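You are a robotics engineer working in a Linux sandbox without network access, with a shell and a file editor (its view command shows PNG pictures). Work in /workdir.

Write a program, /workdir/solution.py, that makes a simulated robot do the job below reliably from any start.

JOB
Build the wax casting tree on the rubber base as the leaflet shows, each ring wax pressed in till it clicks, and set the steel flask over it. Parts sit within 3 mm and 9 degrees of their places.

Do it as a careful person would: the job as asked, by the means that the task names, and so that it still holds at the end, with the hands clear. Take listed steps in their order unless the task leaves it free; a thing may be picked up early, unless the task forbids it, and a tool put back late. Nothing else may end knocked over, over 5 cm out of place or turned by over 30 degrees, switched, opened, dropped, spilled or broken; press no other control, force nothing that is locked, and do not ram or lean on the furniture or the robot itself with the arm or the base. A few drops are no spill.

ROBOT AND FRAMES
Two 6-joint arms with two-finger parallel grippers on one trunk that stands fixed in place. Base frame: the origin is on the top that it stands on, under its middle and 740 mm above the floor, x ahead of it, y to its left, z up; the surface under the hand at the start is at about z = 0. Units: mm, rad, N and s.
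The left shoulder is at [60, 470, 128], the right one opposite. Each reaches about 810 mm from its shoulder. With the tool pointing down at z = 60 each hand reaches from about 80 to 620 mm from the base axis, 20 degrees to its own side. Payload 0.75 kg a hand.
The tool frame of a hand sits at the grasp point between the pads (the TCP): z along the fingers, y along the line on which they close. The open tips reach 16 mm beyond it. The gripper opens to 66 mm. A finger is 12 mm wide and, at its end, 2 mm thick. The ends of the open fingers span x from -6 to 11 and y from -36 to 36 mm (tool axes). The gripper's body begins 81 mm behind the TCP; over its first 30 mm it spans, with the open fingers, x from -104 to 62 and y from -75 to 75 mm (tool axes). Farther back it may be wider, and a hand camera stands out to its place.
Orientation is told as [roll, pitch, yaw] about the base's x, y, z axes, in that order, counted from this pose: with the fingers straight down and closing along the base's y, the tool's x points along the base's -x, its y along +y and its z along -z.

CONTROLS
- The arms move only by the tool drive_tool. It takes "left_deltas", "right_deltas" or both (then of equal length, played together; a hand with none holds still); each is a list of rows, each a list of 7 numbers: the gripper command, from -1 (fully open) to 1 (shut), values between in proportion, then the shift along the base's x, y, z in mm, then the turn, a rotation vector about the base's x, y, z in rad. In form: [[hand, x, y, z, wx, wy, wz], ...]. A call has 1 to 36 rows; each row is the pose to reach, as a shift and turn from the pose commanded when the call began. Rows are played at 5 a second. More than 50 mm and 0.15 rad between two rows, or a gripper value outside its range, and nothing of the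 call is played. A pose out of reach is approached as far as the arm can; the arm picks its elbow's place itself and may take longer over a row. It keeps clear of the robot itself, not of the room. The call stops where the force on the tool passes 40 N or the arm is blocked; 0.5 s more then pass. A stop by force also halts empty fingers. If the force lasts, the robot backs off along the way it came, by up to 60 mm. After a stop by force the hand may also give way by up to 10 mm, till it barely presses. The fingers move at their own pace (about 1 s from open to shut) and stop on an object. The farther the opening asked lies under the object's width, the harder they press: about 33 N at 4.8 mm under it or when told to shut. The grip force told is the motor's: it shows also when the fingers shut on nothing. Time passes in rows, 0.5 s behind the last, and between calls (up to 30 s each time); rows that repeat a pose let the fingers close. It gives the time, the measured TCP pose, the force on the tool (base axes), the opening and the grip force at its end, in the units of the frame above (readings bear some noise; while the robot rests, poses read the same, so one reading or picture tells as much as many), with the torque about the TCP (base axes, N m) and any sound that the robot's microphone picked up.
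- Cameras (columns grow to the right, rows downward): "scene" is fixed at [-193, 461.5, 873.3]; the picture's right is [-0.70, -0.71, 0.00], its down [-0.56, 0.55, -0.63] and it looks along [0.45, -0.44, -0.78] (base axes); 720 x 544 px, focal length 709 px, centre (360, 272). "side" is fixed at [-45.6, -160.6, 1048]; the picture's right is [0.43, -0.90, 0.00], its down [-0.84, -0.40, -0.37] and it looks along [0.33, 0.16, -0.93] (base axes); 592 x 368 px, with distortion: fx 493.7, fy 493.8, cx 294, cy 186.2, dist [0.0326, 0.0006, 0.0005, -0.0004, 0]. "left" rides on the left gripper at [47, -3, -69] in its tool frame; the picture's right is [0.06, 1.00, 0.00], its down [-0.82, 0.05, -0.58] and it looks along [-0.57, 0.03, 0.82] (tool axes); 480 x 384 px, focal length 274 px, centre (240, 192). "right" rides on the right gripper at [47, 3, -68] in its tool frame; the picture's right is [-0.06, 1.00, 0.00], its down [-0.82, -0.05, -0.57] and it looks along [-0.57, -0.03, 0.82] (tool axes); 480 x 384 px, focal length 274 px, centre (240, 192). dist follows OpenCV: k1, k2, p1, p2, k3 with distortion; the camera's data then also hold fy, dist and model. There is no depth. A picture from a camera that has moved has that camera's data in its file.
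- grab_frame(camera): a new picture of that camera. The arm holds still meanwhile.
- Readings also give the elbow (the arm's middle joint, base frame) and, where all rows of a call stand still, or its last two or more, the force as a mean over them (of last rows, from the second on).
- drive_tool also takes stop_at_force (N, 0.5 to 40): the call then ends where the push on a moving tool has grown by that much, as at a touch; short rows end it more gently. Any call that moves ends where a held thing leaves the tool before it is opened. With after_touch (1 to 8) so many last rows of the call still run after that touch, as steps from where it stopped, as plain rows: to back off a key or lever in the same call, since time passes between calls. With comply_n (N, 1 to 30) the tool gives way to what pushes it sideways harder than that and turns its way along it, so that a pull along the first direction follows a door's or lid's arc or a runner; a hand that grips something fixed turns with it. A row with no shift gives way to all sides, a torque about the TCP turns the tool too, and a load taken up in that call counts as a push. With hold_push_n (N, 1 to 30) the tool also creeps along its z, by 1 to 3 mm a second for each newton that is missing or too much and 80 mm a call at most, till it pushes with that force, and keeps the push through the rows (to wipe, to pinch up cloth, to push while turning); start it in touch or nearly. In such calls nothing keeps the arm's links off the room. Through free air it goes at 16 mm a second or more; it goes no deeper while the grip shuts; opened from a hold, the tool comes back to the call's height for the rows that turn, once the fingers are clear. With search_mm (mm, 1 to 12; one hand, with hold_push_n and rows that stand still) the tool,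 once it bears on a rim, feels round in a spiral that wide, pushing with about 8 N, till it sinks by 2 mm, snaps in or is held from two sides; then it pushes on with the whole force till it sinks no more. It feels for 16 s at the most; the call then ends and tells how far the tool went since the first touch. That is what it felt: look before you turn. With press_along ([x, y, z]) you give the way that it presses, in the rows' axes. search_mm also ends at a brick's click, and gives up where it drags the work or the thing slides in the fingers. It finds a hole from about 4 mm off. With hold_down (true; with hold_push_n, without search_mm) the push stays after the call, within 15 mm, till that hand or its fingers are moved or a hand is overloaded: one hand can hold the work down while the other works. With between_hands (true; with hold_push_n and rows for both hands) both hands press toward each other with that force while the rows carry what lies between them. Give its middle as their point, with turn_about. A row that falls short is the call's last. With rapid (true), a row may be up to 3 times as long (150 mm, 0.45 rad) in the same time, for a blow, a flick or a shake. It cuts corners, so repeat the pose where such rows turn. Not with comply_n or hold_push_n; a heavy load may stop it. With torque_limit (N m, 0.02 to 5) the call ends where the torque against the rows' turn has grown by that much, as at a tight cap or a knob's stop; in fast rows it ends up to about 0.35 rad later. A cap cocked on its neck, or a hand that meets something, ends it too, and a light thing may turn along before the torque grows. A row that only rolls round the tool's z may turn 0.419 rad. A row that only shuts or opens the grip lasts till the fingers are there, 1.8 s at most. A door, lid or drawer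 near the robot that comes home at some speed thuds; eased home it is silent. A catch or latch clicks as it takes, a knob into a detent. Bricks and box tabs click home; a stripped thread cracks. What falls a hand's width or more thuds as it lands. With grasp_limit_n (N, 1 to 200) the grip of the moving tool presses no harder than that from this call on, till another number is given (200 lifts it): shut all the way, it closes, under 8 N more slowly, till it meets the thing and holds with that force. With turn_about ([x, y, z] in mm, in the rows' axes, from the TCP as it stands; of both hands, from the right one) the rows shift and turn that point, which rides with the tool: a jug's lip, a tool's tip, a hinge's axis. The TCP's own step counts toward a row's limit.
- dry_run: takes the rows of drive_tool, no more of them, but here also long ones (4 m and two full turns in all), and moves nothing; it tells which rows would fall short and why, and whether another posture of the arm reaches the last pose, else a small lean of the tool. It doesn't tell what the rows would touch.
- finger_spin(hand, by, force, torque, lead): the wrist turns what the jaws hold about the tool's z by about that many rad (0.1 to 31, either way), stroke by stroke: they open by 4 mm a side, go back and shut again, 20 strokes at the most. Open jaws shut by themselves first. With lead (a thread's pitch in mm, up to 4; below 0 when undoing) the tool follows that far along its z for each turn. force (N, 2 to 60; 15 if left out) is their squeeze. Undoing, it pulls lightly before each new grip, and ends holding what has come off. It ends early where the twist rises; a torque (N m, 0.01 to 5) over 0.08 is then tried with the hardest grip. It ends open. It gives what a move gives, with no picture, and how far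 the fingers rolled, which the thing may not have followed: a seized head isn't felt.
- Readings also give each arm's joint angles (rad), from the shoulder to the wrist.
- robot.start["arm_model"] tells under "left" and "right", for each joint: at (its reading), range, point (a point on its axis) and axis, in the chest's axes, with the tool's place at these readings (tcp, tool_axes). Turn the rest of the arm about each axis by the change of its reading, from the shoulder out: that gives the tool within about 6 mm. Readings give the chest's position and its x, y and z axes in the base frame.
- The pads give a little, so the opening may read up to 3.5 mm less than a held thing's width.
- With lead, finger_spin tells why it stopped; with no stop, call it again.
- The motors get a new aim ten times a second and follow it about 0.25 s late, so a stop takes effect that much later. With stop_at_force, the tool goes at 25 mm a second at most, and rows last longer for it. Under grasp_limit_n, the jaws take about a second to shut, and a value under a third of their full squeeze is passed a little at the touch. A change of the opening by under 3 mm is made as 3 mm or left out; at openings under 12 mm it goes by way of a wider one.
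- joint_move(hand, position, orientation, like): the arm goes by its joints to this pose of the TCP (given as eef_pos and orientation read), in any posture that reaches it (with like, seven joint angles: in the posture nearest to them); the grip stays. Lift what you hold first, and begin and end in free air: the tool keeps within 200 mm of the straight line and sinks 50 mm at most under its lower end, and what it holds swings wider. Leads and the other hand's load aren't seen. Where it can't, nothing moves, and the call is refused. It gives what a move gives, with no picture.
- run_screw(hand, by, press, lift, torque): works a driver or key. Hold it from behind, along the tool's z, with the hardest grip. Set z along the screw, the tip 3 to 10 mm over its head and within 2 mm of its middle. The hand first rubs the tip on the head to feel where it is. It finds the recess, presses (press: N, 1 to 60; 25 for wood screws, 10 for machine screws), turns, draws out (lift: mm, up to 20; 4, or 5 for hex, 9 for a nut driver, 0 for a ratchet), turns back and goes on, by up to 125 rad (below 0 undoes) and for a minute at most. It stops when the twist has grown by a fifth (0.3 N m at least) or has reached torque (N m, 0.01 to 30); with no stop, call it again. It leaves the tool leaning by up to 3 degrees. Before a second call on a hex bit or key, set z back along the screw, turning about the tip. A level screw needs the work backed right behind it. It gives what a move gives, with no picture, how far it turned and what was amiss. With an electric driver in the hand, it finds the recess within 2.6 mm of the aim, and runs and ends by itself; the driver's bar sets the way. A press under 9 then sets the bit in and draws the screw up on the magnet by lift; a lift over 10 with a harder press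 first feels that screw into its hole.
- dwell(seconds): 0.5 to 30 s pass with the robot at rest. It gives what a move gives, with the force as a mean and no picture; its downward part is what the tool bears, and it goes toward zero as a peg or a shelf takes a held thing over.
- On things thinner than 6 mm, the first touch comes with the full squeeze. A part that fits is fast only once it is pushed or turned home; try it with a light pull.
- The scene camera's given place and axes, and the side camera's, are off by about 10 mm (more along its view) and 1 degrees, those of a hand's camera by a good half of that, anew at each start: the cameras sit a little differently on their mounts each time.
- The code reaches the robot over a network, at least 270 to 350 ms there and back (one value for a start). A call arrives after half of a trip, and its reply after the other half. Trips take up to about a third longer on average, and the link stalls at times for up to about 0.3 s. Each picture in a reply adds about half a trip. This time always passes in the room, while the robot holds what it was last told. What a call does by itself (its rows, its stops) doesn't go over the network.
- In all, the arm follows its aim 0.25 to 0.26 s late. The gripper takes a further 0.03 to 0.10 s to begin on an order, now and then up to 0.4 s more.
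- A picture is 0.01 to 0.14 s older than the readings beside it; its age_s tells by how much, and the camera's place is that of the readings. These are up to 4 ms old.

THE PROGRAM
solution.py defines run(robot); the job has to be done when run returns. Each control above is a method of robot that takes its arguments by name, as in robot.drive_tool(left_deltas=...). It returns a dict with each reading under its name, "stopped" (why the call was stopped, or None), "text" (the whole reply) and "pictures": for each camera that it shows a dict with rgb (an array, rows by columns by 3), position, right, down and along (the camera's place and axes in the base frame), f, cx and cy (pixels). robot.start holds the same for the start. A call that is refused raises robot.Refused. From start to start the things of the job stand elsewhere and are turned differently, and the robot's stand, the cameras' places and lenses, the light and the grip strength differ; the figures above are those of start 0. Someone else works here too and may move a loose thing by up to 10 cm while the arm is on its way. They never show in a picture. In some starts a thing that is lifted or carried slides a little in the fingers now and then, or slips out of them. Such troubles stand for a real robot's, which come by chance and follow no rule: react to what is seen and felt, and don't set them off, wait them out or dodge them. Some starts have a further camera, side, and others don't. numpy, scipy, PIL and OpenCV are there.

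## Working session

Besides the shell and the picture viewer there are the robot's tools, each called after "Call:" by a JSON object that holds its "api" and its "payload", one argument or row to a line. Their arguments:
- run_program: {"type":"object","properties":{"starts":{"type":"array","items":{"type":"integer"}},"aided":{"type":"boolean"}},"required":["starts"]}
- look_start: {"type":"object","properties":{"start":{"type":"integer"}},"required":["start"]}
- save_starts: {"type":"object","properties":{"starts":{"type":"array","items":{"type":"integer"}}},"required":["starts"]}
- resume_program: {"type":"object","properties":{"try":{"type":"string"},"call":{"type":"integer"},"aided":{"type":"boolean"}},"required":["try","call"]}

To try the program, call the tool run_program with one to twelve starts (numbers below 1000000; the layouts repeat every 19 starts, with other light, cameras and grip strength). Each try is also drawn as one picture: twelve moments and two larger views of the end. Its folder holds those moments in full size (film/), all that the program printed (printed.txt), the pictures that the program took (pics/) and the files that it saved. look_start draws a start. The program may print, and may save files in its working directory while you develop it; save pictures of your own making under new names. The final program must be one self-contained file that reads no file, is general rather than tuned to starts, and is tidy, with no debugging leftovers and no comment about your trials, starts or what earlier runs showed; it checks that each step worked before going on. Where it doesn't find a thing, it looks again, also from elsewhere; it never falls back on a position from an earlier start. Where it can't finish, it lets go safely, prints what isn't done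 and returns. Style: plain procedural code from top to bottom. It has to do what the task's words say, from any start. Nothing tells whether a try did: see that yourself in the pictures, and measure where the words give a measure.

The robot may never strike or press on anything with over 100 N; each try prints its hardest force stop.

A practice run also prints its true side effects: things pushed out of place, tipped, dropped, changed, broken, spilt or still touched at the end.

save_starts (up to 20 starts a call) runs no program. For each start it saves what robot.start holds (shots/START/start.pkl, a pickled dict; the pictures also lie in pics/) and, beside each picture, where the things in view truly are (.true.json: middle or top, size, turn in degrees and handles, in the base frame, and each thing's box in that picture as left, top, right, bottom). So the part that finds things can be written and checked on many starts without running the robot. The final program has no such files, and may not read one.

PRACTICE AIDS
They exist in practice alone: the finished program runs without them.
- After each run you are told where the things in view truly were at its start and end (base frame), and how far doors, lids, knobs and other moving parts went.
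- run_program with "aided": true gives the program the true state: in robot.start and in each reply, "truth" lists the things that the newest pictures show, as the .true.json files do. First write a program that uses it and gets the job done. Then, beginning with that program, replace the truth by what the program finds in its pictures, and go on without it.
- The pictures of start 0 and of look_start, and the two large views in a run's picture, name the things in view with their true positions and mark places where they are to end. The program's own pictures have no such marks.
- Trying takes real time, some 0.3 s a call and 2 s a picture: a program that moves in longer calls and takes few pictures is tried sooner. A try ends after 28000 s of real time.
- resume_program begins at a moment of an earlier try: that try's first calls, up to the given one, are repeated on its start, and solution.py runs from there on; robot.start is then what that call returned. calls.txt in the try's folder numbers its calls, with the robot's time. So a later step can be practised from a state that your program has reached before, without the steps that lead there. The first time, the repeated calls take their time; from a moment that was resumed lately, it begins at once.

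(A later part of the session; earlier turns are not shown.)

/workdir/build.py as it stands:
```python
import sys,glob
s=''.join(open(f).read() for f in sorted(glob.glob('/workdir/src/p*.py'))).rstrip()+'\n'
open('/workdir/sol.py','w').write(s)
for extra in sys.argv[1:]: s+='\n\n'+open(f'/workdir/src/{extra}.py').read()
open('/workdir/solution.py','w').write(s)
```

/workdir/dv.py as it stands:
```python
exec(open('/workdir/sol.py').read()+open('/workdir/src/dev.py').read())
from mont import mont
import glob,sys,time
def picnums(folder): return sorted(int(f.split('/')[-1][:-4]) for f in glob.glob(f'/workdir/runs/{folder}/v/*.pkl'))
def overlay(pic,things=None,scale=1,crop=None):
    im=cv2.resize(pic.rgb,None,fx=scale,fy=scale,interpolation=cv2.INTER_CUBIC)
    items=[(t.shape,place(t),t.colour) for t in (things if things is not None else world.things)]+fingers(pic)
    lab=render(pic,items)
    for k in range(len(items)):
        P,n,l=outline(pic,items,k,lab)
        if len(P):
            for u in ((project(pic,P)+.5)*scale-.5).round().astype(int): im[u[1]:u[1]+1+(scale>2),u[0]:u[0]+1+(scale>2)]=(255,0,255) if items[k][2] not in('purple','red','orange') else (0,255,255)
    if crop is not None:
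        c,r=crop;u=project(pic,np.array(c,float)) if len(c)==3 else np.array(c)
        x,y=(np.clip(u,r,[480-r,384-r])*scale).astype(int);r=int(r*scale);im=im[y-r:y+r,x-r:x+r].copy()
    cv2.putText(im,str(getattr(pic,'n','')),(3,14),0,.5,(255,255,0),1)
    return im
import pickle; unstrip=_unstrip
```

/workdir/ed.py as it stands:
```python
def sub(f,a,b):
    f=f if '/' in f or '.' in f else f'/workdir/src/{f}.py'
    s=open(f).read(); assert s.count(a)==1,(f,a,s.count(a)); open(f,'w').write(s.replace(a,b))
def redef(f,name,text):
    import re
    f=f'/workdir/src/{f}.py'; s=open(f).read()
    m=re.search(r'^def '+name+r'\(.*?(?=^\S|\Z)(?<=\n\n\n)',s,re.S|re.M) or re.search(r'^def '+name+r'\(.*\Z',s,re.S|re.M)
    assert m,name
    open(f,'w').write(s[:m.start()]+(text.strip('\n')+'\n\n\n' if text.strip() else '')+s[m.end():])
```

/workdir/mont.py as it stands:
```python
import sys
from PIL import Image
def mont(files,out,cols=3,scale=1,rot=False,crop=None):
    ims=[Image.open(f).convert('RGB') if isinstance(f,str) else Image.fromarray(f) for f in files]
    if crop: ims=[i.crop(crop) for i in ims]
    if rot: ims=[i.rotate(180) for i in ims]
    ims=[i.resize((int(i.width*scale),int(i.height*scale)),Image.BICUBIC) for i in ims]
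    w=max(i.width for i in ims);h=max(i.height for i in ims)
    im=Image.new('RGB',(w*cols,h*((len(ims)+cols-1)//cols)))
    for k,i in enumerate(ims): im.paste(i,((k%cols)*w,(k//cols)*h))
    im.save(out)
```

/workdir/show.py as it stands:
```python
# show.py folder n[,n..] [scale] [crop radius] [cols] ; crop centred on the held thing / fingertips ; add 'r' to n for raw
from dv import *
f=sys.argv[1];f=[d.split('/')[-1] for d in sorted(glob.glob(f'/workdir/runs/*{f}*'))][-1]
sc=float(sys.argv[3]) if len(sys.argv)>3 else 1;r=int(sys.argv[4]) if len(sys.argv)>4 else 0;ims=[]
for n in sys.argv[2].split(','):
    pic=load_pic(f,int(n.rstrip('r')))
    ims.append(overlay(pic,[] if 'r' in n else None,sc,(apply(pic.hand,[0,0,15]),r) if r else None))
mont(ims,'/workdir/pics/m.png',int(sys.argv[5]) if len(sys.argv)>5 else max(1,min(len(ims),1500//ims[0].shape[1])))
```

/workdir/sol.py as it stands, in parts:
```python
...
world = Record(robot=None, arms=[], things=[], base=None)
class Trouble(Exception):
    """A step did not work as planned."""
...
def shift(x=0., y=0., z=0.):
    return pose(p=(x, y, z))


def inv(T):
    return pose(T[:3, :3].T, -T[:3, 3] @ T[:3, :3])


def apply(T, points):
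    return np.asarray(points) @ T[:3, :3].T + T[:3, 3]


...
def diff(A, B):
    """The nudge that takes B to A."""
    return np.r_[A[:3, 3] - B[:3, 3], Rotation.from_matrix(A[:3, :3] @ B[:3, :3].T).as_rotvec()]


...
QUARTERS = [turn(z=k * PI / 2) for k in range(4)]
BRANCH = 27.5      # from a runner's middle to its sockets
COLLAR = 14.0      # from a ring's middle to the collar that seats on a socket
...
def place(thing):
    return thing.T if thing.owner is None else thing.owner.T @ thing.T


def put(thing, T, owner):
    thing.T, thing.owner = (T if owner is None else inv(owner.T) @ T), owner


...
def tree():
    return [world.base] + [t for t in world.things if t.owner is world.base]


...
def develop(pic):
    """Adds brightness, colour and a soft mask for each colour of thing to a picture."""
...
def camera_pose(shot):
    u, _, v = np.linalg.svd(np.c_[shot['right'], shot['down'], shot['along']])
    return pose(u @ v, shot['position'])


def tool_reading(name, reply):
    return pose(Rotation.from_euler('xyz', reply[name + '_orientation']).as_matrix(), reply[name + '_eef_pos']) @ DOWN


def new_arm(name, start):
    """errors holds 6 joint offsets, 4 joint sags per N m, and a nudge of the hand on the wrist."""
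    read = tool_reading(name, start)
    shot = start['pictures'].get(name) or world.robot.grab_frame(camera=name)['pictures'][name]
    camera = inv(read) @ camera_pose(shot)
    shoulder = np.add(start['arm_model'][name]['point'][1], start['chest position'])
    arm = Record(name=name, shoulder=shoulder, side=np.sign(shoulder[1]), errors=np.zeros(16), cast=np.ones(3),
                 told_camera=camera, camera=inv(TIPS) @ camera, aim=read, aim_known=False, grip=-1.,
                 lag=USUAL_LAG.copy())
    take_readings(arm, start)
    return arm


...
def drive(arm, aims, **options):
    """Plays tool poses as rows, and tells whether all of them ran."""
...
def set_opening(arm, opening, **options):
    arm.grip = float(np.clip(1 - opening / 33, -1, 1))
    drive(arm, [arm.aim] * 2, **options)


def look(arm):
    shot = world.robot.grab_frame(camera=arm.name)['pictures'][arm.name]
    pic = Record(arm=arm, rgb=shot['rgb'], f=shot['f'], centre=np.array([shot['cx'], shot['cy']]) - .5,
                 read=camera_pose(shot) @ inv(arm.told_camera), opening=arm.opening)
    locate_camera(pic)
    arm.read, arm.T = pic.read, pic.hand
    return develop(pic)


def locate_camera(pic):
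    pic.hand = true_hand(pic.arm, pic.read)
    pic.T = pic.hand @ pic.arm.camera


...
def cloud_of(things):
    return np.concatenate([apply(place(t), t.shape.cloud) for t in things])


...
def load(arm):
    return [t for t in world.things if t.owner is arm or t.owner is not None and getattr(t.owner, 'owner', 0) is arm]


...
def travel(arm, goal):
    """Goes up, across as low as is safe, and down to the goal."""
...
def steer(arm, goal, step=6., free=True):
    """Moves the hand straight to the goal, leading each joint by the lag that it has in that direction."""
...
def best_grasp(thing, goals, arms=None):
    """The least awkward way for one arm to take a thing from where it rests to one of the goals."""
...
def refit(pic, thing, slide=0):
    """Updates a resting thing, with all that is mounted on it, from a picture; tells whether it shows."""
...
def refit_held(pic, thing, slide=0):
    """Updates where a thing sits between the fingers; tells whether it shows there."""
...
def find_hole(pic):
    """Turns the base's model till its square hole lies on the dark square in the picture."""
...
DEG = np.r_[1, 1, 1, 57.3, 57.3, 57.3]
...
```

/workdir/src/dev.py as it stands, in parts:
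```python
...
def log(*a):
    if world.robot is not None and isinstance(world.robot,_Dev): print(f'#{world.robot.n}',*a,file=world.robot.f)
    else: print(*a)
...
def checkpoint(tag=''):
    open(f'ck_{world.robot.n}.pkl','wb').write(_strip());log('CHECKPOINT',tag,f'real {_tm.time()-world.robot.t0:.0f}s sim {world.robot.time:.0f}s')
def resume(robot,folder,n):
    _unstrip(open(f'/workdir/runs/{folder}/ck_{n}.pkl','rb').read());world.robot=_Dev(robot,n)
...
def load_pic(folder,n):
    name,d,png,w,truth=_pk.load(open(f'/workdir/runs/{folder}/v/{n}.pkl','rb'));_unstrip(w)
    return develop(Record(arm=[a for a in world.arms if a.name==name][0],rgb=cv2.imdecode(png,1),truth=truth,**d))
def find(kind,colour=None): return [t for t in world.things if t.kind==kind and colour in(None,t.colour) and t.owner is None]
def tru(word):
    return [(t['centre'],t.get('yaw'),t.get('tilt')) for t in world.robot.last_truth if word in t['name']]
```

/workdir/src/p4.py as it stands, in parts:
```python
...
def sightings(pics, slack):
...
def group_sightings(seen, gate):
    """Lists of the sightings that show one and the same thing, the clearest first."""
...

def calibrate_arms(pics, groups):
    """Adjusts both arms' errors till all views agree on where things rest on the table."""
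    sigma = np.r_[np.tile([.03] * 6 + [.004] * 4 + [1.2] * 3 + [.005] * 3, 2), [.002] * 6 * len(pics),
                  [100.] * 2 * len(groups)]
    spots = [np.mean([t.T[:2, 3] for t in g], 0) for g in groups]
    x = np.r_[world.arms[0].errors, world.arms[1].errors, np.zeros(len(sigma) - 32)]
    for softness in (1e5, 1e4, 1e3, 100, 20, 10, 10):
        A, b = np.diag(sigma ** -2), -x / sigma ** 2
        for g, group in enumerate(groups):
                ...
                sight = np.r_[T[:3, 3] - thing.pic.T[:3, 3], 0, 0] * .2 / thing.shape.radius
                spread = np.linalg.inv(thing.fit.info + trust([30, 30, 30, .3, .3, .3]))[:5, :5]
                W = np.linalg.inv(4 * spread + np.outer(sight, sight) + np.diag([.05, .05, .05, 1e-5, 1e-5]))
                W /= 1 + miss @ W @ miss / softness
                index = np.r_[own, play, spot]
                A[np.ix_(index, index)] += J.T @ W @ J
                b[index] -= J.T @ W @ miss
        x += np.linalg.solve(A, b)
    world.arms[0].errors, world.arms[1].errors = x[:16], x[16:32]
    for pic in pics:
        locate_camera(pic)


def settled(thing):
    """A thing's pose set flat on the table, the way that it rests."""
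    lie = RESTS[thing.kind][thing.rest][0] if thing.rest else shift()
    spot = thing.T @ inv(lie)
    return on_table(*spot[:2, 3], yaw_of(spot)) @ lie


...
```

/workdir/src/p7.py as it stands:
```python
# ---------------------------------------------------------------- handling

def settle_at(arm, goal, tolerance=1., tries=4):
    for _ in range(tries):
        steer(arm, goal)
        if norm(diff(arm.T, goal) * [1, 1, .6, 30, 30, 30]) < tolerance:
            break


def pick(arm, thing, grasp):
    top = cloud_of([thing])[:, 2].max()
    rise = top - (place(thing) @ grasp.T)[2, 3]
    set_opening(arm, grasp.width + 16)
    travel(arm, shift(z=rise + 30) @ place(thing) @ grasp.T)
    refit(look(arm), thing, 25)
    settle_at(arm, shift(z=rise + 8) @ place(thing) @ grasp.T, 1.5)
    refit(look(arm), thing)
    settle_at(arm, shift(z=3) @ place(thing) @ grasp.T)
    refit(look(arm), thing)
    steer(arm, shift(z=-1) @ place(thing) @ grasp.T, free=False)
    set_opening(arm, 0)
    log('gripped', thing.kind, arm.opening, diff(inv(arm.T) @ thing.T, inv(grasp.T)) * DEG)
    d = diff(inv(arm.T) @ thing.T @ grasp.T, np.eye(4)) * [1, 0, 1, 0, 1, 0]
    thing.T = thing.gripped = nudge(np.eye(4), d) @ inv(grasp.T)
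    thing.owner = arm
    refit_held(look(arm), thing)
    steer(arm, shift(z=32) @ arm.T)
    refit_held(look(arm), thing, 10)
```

```bash
cd /workdir && cat > a3.py <<'EOF'
import dv
from dv import *
import inspect
src=open('src/p4.py').read();a=src.index('def calibrate_arms');b=src.index('def settled')
exec(src[a:b].replace("    world.arms[0].errors, world.arms[1].errors = x[:16]","    print('play rms mrad',(x[32:32+6*len(pics)].reshape(-1,6).std(0)*1e3),'prior',((x/sigma)[:32]**2).sum().round(1))\n    world.arms[0].errors, world.arms[1].errors = x[:16]"),vars(dv))
for f in sys.argv[1:]:
    pics=[]
    for n in picnums(f):
        if n<46:
            p=load_pic(f,n);p.r2=tool_reading(p.arm.name,p.arm.reply);p.r1=p.read;pics.append(p)
    unstrip(open(f'runs/{f}/ck_46.pkl','rb').read())
    for p in pics: p.arm=[a for a in world.arms if a.name==p.arm.name][0];locate_camera(p);develop(p)
    world.things=[t for t in world.things if t.rest is None]
    groups=[g for g in group_sightings(sightings(pics,2),12) if len(g)>1]
    for key in('r1','r2'):
        for p in pics: p.read=getattr(p,key)
        print(f,key,end=' ');dv.calibrate_arms(pics,groups)
EOF
python3 a3.py 011_start0 011_start7; python3 -c "
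import pickle;print(pickle.load(open('/workdir/shots/0/start.pkl','rb'))['pictures']['left']['down'].tolist())"
```

```text
011_start0 r1 play rms mrad [0.25 0.18 0.22 0.23 0.21 0.15] prior 3.1
011_start0 r2 play rms mrad [0.22 0.21 0.22 0.21 0.23 0.14] prior 3.3
011_start7 r1 play rms mrad [0.24 0.22 0.32 0.28 0.32 0.11] prior 13.4
011_start7 r2 play rms mrad [0.29 0.23 0.31 0.35 0.34 0.16] prior 13.5
[0.823, 0.0418, 0.5665]
```

```bash
cd /workdir
python3 - <<'EOF'
from ed import *
sub('p3',"""                 read=camera_pose(shot) @ inv(arm.told_camera), opening=arm.opening)
    locate_camera(pic)
    arm.read, arm.T = pic.read, pic.hand
""","""                 read=arm.read, opening=arm.opening)
    locate_camera(pic)
""")
sub('p3',"told_camera=camera, ","")
s=open('src/p7.py').read()+'''def watch(arm, slide=0):
    """Looks at the tree and at what the hand holds."""
    pic = look(arm)
    for thing in load(arm):
        if not refit_held(pic, thing):
            raise Trouble(f'the {thing.kind} does not show in the fingers')
    if not refit(pic, world.base, slide):
        raise Trouble('the tree is not where it was')
    return pic


def insert(arm, thing, seat, mouth):
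    """Lets a held thing down into its seat on the tree; it starts to engage mouth mm above the seat."""
    def hand_for(height, aside=(0, 0)):
        return world.base.T @ seat @ shift(*aside, height) @ inv(thing.T)

    def offset():
        return diff(inv(world.base.T @ seat) @ place(thing), np.eye(4))

    travel(arm, hand_for(mouth + 28))
    pic = watch(arm, 20)
    if thing.kind == 'rod':
        find_hole(pic)
    steer(arm, hand_for(mouth + 7))
    watch(arm)
    for attempt in range(20):
        settle_at(arm, hand_for(mouth + 3.5), .8, 3)
        steer(arm, hand_for(mouth - 6.5), 2.5, False)
        watch(arm)
        log('PECK', thing.kind, offset() * DEG - [0, 0, mouth, 0, 0, 0], arm.reply[arm.name + '_ft_force'], tru(thing.colour))
        if offset()[2] < mouth - 4.5:
            break
        steer(arm, shift(z=7) @ arm.T, free=False)
    else:
        raise Trouble(f'the {thing.kind} does not go on')
    for _ in range(8):
        height = offset()[2]
        steer(arm, shift(z=-min(12, height + 4)) @ arm.T, 3, False)
        watch(arm)
        log('SLIDE', thing.kind, offset() * DEG, arm.reply[arm.name + '_ft_force'], tru(thing.colour), tru('base'))
        if offset()[2] > height - 2:
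            break
    set_opening(arm, arm.opening + 8)
    put(thing, world.base.T @ seat, world.base)
    watch(arm)
    steer(arm, shift(z=cloud_of(tree())[:, 2].max() + 15 - arm.T[2, 3]) @ arm.T)
    watch(arm)
    log('DONE', tru(thing.colour), tru('base'))


'''
open('src/p7.py','w').write(s)
EOF
cat > src/e1.py <<'EOF'
def run(robot):
    resume(robot,'015_start0',73)
    base=world.base;arm=world.arms[0];rod=load(arm)[0]
    try:
        insert(arm,rod,world.seat,12);checkpoint('rod')
        r=find('runner','orange')[0]
        plan=best_grasp(r,[base.T@Q@shift(z=22) for Q in QUARTERS]);log('plan',plan.cost,plan.arm.name)
        pick(plan.arm,r,plan.grasp);world.seat=inv(base.T)@plan.goal;checkpoint('picked')
        insert(plan.arm,r,world.seat,64);checkpoint('runner')
    except Trouble as e: log('TROUBLE',e)
    print(''.join(l for l in open('log.txt') if 'refit base' not in l))
EOF
python3 build.py dev e1
```

```text
(no output)
```

Call:
{"api": "resume_program", "payload": {
  "try": "015_start0",
  "call": 73,
  "aided": true
}}

```text
start 0: the program ran to its end; ended at 198 s after 57 calls; force stops 0; side effects: none; picture: runs/017_start0/film.png
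truly, at the start (base frame, mm): rubber sprue base middle [222.0, 23.0, 11.0], turned -16.0 degrees; red sprue rod middle [360.0, 120.0, 42.0], turned -90.0 degrees; orange wax runner middle [100.0, 189.0, 6.0], turned 65.0 degrees; red wax spacer middle [405.0, -145.0, 17.0], turned 177.0 degrees; yellow wax runner middle [442.0, 409.0, 6.0], turned -158.0 degrees; steel casting flask middle [372.0, -364.0, 60.0], turned -162.0 degrees; blue ring wax middle [270.0, 310.0, 25.0], turned 0.0 degrees; blue ring wax middle [270.0, 270.0, 25.0], turned 0.0 degrees; blue ring wax middle [270.0, 230.0, 25.0], turned 0.0 degrees; blue ring wax middle [270.0, 190.0, 25.0], turned 0.0 degrees; green ring wax middle [247.0, -87.0, 4.0], turned 140.0 degrees; green ring wax middle [416.0, -50.0, 4.0], turned -109.0 degrees; green ring wax middle [116.0, -90.0, 4.0], turned 36.0 degrees; green ring wax middle [407.0, 3.0, 4.0], turned -64.0 degrees; purple ring wax middle [311.0, -221.0, 5.0], turned -68.0 degrees; casting leaflet middle [586.0, 73.0, 133.0], turned -84.0 degrees
truly, at the end (base frame, mm): rubber sprue base middle [221.0, 22.0, 11.0], turned -16.0 degrees; red sprue rod middle [220.0, 21.0, 44.0], turned 74.0 degrees; orange wax runner middle [220.0, 21.0, 28.0], turned -16.0 degrees; red wax spacer middle [405.0, -145.0, 17.0], turned 177.0 degrees; yellow wax runner middle [442.0, 409.0, 6.0], turned -158.0 degrees; steel casting flask middle [372.0, -364.0, 60.0], turned -162.0 degrees; green ring wax middle [247.0, -87.0, 4.0], turned 140.0 degrees; green ring wax middle [416.0, -50.0, 4.0], turned -109.0 degrees; green ring wax middle [116.0, -90.0, 4.0], turned 36.0 degrees; green ring wax middle [407.0, 3.0, 4.0], turned -64.0 degrees; purple ring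 wax middle [311.0, -221.0, 5.0], turned -68.0 degrees; casting leaflet middle [586.0, 73.0, 133.0], turned -84.0 degrees
0, 44.0], 75.0, 0), ([405.0, -145.0, 17.0], 177.0, 0)] [([221.0, 23.0, 11.0], -16.0, 0)]
#90 CHECKPOINT rod real 23s sim 138s
#90 plan 3.7532878010890984 left
#93 refit runner 0.99 710 [ 0.6   1.56  2.16  0.14  0.03 -0.08] [101.98 191.49   2.16]
#95 refit runner 0.97 761 [ 0.09  0.06 -0.36  0.07  0.03 -0.03] [102.08 191.56   1.8 ]
#98 refit runner 0.98 778 [-0.31 -0.11  0.22  0.08  0.06 -0.1 ] [101.77 191.44   2.03]
#100 gripped runner 16.2 [0.3  1.02 0.72 0.07 0.08 0.02]
#101 held runner 0.91 807 [-0.08 -0.06 -0.01  0.24  0.42 -0.24]
#103 held runner 0.92 803 [-0.13 -0.04  0.1   0.05 -0.09 -0.27]
#103 CHECKPOINT picked real 41s sim 158s
#105 held runner 0.87 804 [-0.07  0.    0.02  0.23  0.2  -0.14]
#107 held runner 0.93 806 [ 0.03 -0.01 -0.01  0.01  0.85 -0.24]
#112 held runner 0.93 781 [ 0.02  0.    0.03  0.13  0.78 -0.17]
#112 PECK runner [-0.46 -0.3  -5.43  0.08  0.3  -1.66] [0.5, -0.7, 4.3] [([220.0, 22.0, 86.0], -16.0, 1)]
#114 held runner 0.89 756 [ 0.02 -0.01  0.06  0.33  0.55 -0.13]
#114 SLIDE runner [-2.29 -0.15 47.13  0.43 -0.03 -1.01] [-0.1, 0.0, 4.2] [([219.0, 23.0, 75.0], -16.0, 1)] [([221.0, 23.0, 11.0], -16.0, 0)]
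#116 held runner 0.88 721 [ 0.18 -0.02  0.01  0.29  1.48 -0.17]
#116 SLIDE runner [-2.09 -0.6  37.03  0.2  -0.95  0.49] [1.5, -0.9, 4.6] [([219.0, 22.0, 65.0], -16.0, 1)] [([221.0, 23.0, 11.0], -16.0, 0)]
#118 held runner 0.87 658 [ 0.24 -0.03 -0.11  0.2   1.73 -0.17]
#118 SLIDE runner [-1.67 -0.59 26.44 -0.36 -1.37 -0.05] [1.2, -1.6, 4.6] [([219.0, 22.0, 54.0], -16.0, 0)] [([221.0, 23.0, 11.0], -16.0, 0)]
#120 held runner 0.87 608 [ 0.32 -0.04 -0.2   0.2   2.25 -0.21]
#120 SLIDE runner [-1.02 -0.21 15.44 -1.24 -1.87 -0.77] [0.0, -1.4, 4.0] [([220.0, 21.0, 43.0], -16.0, 0)] [([221.0, 23.0, 11.0], -16.0, 0)]
#122 held runner 0.87 645 [ 0.34 -0.06 -0.37  0.16  2.12 -0.16]
#122 SLIDE runner [-0.25  0.06  3.55 -1.08 -1.57 -0.25] [0.3, -0.8, 4.0] [([220.0, 22.0, 31.0], -16.0, 0)] [([221.0, 22.0, 11.0], -16.0, 0)]
#124 held runner 0.88 667 [ 0.32 -0.07 -0.34  0.24  1.89 -0.14]
#124 SLIDE runner [-0.19  0.12  0.43 -1.36 -1.69 -0.46] [1.7, -2.1, 12.4] [([220.0, 21.0, 28.0], -16.0, 0)] [([221.0, 22.0, 11.0], -16.0, 0)]
#126 held runner 0.87 670 [ 0.32 -0.07 -0.3   0.23  1.93 -0.13]
#126 SLIDE runner [-0.21  0.19  0.37 -1.62 -1.84 -1.53] [0.0, 1.1, 11.5] [([220.0, 21.0, 28.0], -16.0, 0)] [([221.0, 22.0, 11.0], -16.0, 0)]
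#130 DONE [([220.0, 21.0, 28.0], -16.0, 0)] [([221.0, 22.0, 11.0], -16.0, 0)]
#130 CHECKPOINT runner real 97s sim 197s
```

```bash
cd /workdir && grep -E "PECK rod|SLIDE rod" runs/017_start0/log.txt | cut -c1-125; grep -iE "sound|click" runs/017_start0/replies.txt | cut -c1-250; python3 show.py 017 98,105,107,112,124,130 2 120 3
```

```text
#82 PECK rod [ 0.38  0.37 -7.94  0.09 -0.5  -0.01] [1.0, -3.1, 3.8] [([222.0, 23.0, 53.0], 75.0, 0), ([405.0, -145.0, 17.0], 
#84 SLIDE rod [ 0.49  0.02 -4.47  0.1  -0.35  0.05] [-0.3, 0.3, 3.4] [([221.0, 23.0, 45.0], 75.0, 0), ([405.0, -145.0, 17.0],
#86 SLIDE rod [ 0.32 -0.14 -3.76  0.09 -0.31  0.09] [0.1, -0.9, -4.3] [([221.0, 23.0, 45.0], 75.0, 0), ([405.0, -145.0, 17.0]
```

View /workdir/pics/m.png

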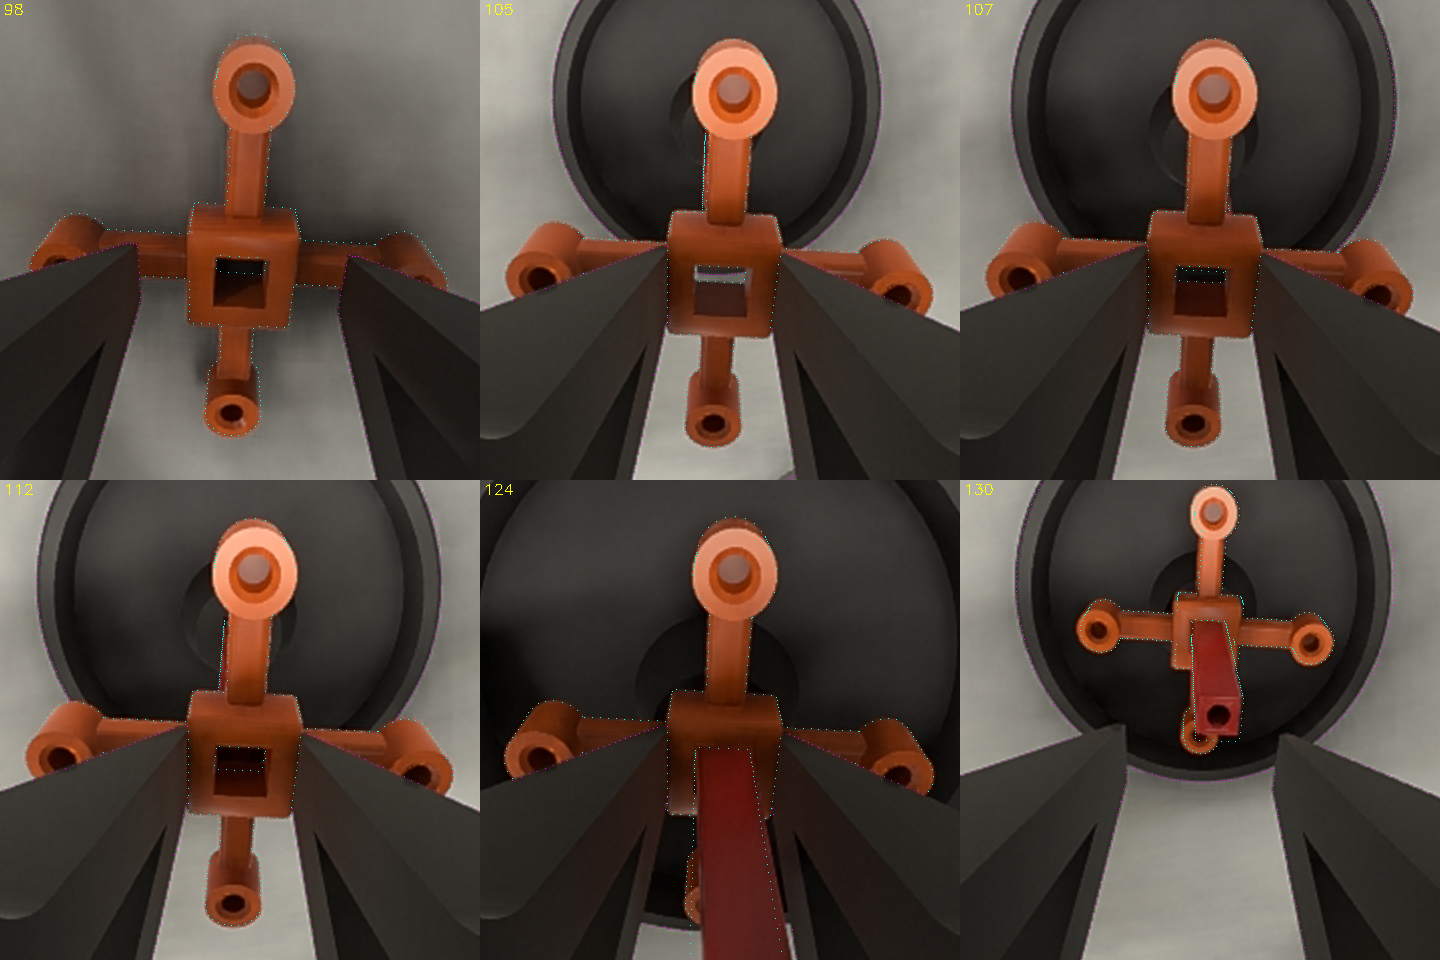

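```bash
cd /workdir
cat > src/e1.py <<'EOF'
def run(robot):
    resume(robot,'017_start0',130)
    base=world.base;[t for t in tree() if t.kind=='rod'][0].T[2,3]=6
    try:
      for k in range(4):
        r=find('blue')[0]
        plan=best_grasp(r,[base.T@shift(*apply(QUARTERS[k],[BRANCH,0,34+COLLAR]))@Q for Q in QUARTERS[::2]]);log('plan',plan.cost,plan.arm.name,plan.grasp.width)
        arm=plan.arm;pick(arm,r,plan.grasp);seat=world.seat=inv(base.T)@plan.goal;checkpoint('picked')
        hand_for=lambda h:base.T@seat@shift(z=h)@inv(r.T)
        offset=lambda:diff(inv(base.T@seat)@place(r),np.eye(4))
        travel(arm,hand_for(35));watch(arm,20);steer(arm,hand_for(14));watch(arm);settle_at(arm,hand_for(10.5),.8,3)
        steer(arm,hand_for(4),2.5,False)
        for i in range(6):
            watch(arm);log('PUSH',offset()*DEG,arm.reply[arm.name+'_ft_force'],[t for t in tru('blue') if t[0][1]<100])
            if arm.reply[arm.name+'_ft_force'][2]>26: break
            drive(arm,[shift(z=-1.5)@arm.aim]+[shift(z=-3)@arm.aim]*2)
        steer(arm,shift(z=1)@arm.T,free=False)
        set_opening(arm,arm.opening+8);put(r,base.T@seat,base)
        steer(arm,shift(z=55)@arm.T);watch(arm);checkpoint('ring')
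    except Trouble as e: log('TROUBLE',e)
EOF
python3 build.py dev e1
```

```text
(no output)
```

Call:
{"api": "resume_program", "payload": {
  "try": "017_start0",
  "call": 130,
  "aided": true
}}

```text
start 0: the program ran to its end; ended at 275 s after 52 calls; force stops 0; side effects: tree band2 broken; tree band2 is still touched; picture: runs/018_start0/film.png
truly, at the start (base frame, mm): rubber sprue base middle [222.0, 23.0, 11.0], turned -16.0 degrees; red sprue rod middle [360.0, 120.0, 42.0], turned -90.0 degrees; orange wax runner middle [100.0, 189.0, 6.0], turned 65.0 degrees; red wax spacer middle [405.0, -145.0, 17.0], turned 177.0 degrees; yellow wax runner middle [442.0, 409.0, 6.0], turned -158.0 degrees; steel casting flask middle [372.0, -364.0, 60.0], turned -162.0 degrees; blue ring wax middle [270.0, 310.0, 25.0], turned 0.0 degrees; blue ring wax middle [270.0, 270.0, 25.0], turned 0.0 degrees; blue ring wax middle [270.0, 230.0, 25.0], turned 0.0 degrees; blue ring wax middle [270.0, 190.0, 25.0], turned 0.0 degrees; green ring wax middle [247.0, -87.0, 4.0], turned 140.0 degrees; green ring wax middle [416.0, -50.0, 4.0], turned -109.0 degrees; green ring wax middle [116.0, -90.0, 4.0], turned 36.0 degrees; green ring wax middle [407.0, 3.0, 4.0], turned -64.0 degrees; purple ring wax middle [311.0, -221.0, 5.0], turned -68.0 degrees; casting leaflet middle [586.0, 73.0, 133.0], turned -84.0 degrees
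truly, at the end (base frame, mm): rubber sprue base middle [221.0, 22.0, 11.0], turned -16.0 degrees; red sprue rod middle [221.0, 21.0, 44.0], turned 71.0 degrees; orange wax runner middle [221.0, 22.0, 28.0], turned -21.0 degrees; red wax spacer middle [405.0, -145.0, 17.0], turned 177.0 degrees; yellow wax runner middle [442.0, 409.0, 6.0], turned -158.0 degrees; steel casting flask middle [372.0, -364.0, 60.0], turned -162.0 degrees; blue ring wax middle [228.0, 47.0, 86.0], turned -21.0 degrees; blue ring wax middle [246.0, 12.0, 44.0], turned -17.0 degrees; green ring wax middle [247.0, -87.0, 4.0], turned 140.0 degrees; green ring wax middle [416.0, -50.0, 4.0], turned -109.0 degrees; green ring wax middle [116.0, -90.0, 4.0], turned 36.0 degrees; green ring wax middle [407.0, 3.0, 4.0], turned -64.0 degrees; purple ring wax middle [311.0, -221.0, 5.0], turned -68.0 degrees; casting leaflet middle [586.0, 73.0, 133.0], turned -84.0 degrees
```

```bash
cd /workdir && d=$(ls -d runs/*|tail -1); grep -v "refit base" $d/log.txt | cut -c1-175 | head -48; grep -iE "sound|click" $d/replies.txt | cut -c1-250
```

```text
#130 plan 2.9220742674925417 left 7.7
#133 refit blue 0.85 178 [-0.57 -0.33 -0.41  0.07  0.   -0.59] [271.7  191.79  29.59]
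#135 refit blue 0.89 204 [ 0.19  0.05 -0.88 -0.11 -0.01 -0.64] [271.89 191.83  28.71]
#137 refit blue 0.91 220 [ 0.48  0.09 -0.54  0.09  0.02 -0.59] [272.37 191.92  28.17]
#139 gripped blue 6.2 [-0.77 -0.13 -0.6  -0.37  0.03 -0.08]
#140 held blue 0.90 184 [-0.36  0.05  0.83  0.25 -0.32 -0.15]
#142 held blue 0.93 187 [-0.43  0.1   0.81  0.24 -0.26 -0.09]
#142 CHECKPOINT picked real 22s sim 218s
#144 held blue 0.92 188 [-0.28  0.08  0.64  0.24 -0.   -0.11]
#146 held blue 0.91 190 [-0.34  0.1   0.66  0.16 -0.12  0.  ]
#150 held blue 0.91 191 [-0.38  0.1   0.67  0.25 -0.12 -0.03]
#150 PUSH [ 0.03  0.69  2.8   0.1   0.17 -0.52] [1.9, -3.5, 4.1] [([245.0, 14.0, 49.0], -15.0, 2)]
#152 held blue 0.89 193 [-0.38  0.12  0.67  0.11 -0.08  0.03]
#152 PUSH [ 0.55  0.16  1.48  0.26 -0.19  0.23] [0.3, -0.1, 3.9] [([246.0, 13.0, 48.0], -15.0, 2)]
#154 held blue 0.84 164 [ 0.    0.07  0.41  0.17  0.11 -0.09]
#154 PUSH [ 0.89 -0.06 -1.75  1.22  0.17  1.37] [1.1, -1.3, 3.4] [([246.0, 13.0, 45.0], -15.0, 2)]
#156 held blue 0.90 190 [-0.41  0.07  0.64  0.27 -0.13 -0.06]
#156 PUSH [ 1.69 -0.07 -3.37  1.29 -0.32  1.65] [1.5, 1.4, 5.5] [([246.0, 13.0, 43.0], -15.0, 2)]
#158 held blue 0.75 191 [-0.11  0.09  0.48  0.16  0.03  0.07]
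#158 PUSH [ 1.88  0.04 -4.16  0.94 -0.24  1.99] [-0.1, 2.2, 7.4] [([247.0, 13.0, 42.0], -15.0, 2)]
#160 held blue 0.63 195 [-0.06  0.12  0.33  0.23  0.13  0.32]
#160 PUSH [ 1.7   0.03 -4.47  0.46 -1.22  3.68] [0.0, 1.2, 10.5] [([247.0, 11.0, 41.0], -15.0, 2)]
#165 CHECKPOINT ring real 67s sim 248s
#165 plan 3.2655426522775617 left 21.4
#168 refit blue 0.85 155 [ 0.13  0.53 -1.3  -0.1   0.01  0.02] [271.42 232.48  28.7 ]
#170 refit blue 0.91 174 [-0.04 -0.82 -0.88 -0.09 -0.01 -0.09] [271.38 231.65  27.82]
#175 refit blue 0.89 208 [-0.06 -0.39 -0.12  0.1  -0.01 -0.22] [271.32 231.26  27.7 ]
#177 gripped blue 16.9 [-0.12  0.24 -1.9   0.05 -0.02 -0.37]
#178 held blue 0.49 139 [ 0.03  0.    0.15 -0.01 -1.21  0.03]
#180 held blue 0.53 138 [ 0.19  0.02  0.15 -0.02 -0.23  0.03]
#180 CHECKPOINT picked real 86s sim 270s
#182 held blue 0.49 142 [ 0.19  0.01  0.15 -0.01 -0.19  0.02]
#182 TROUBLE the blue does not show in the fingers
```

```bash
cd /workdir
python3 show.py 018 137,146,150,156,160,165,175,178,182 3 60 4; grep -E "^#(139|159|161|162|177) " runs/018_start0/replies.txt | cut -c1-200
```

```text
#139 t214.9 drive {'left_deltas': 2} [274.6, 191.4, 48.0] F[0.7, -1.3, 6.2] o6.2 g32.4 
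#159 t239.8 drive {'left_deltas': 3} [251.4, 10.6, 65.7] F[0.0, 1.2, 10.5] o6.2 g33.3 
#161 t241.8 drive {'left_deltas': 3} [252.6, 9.6, 64.7] F[3.2, -6.3, 12.6] o6.2 g33.2 
#162 t243.3 drive {'left_deltas': 3} [252.1, 8.7, 67.4] F[-2.1, 4.1, -3.7] o6.2 g32.9 
#177 t267.2 drive {'left_deltas': 2} [270.6, 226.2, 37.6] F[-0.4, 0.3, 6.5] o16.9 g32.5 {'heard': 'crack'}
```

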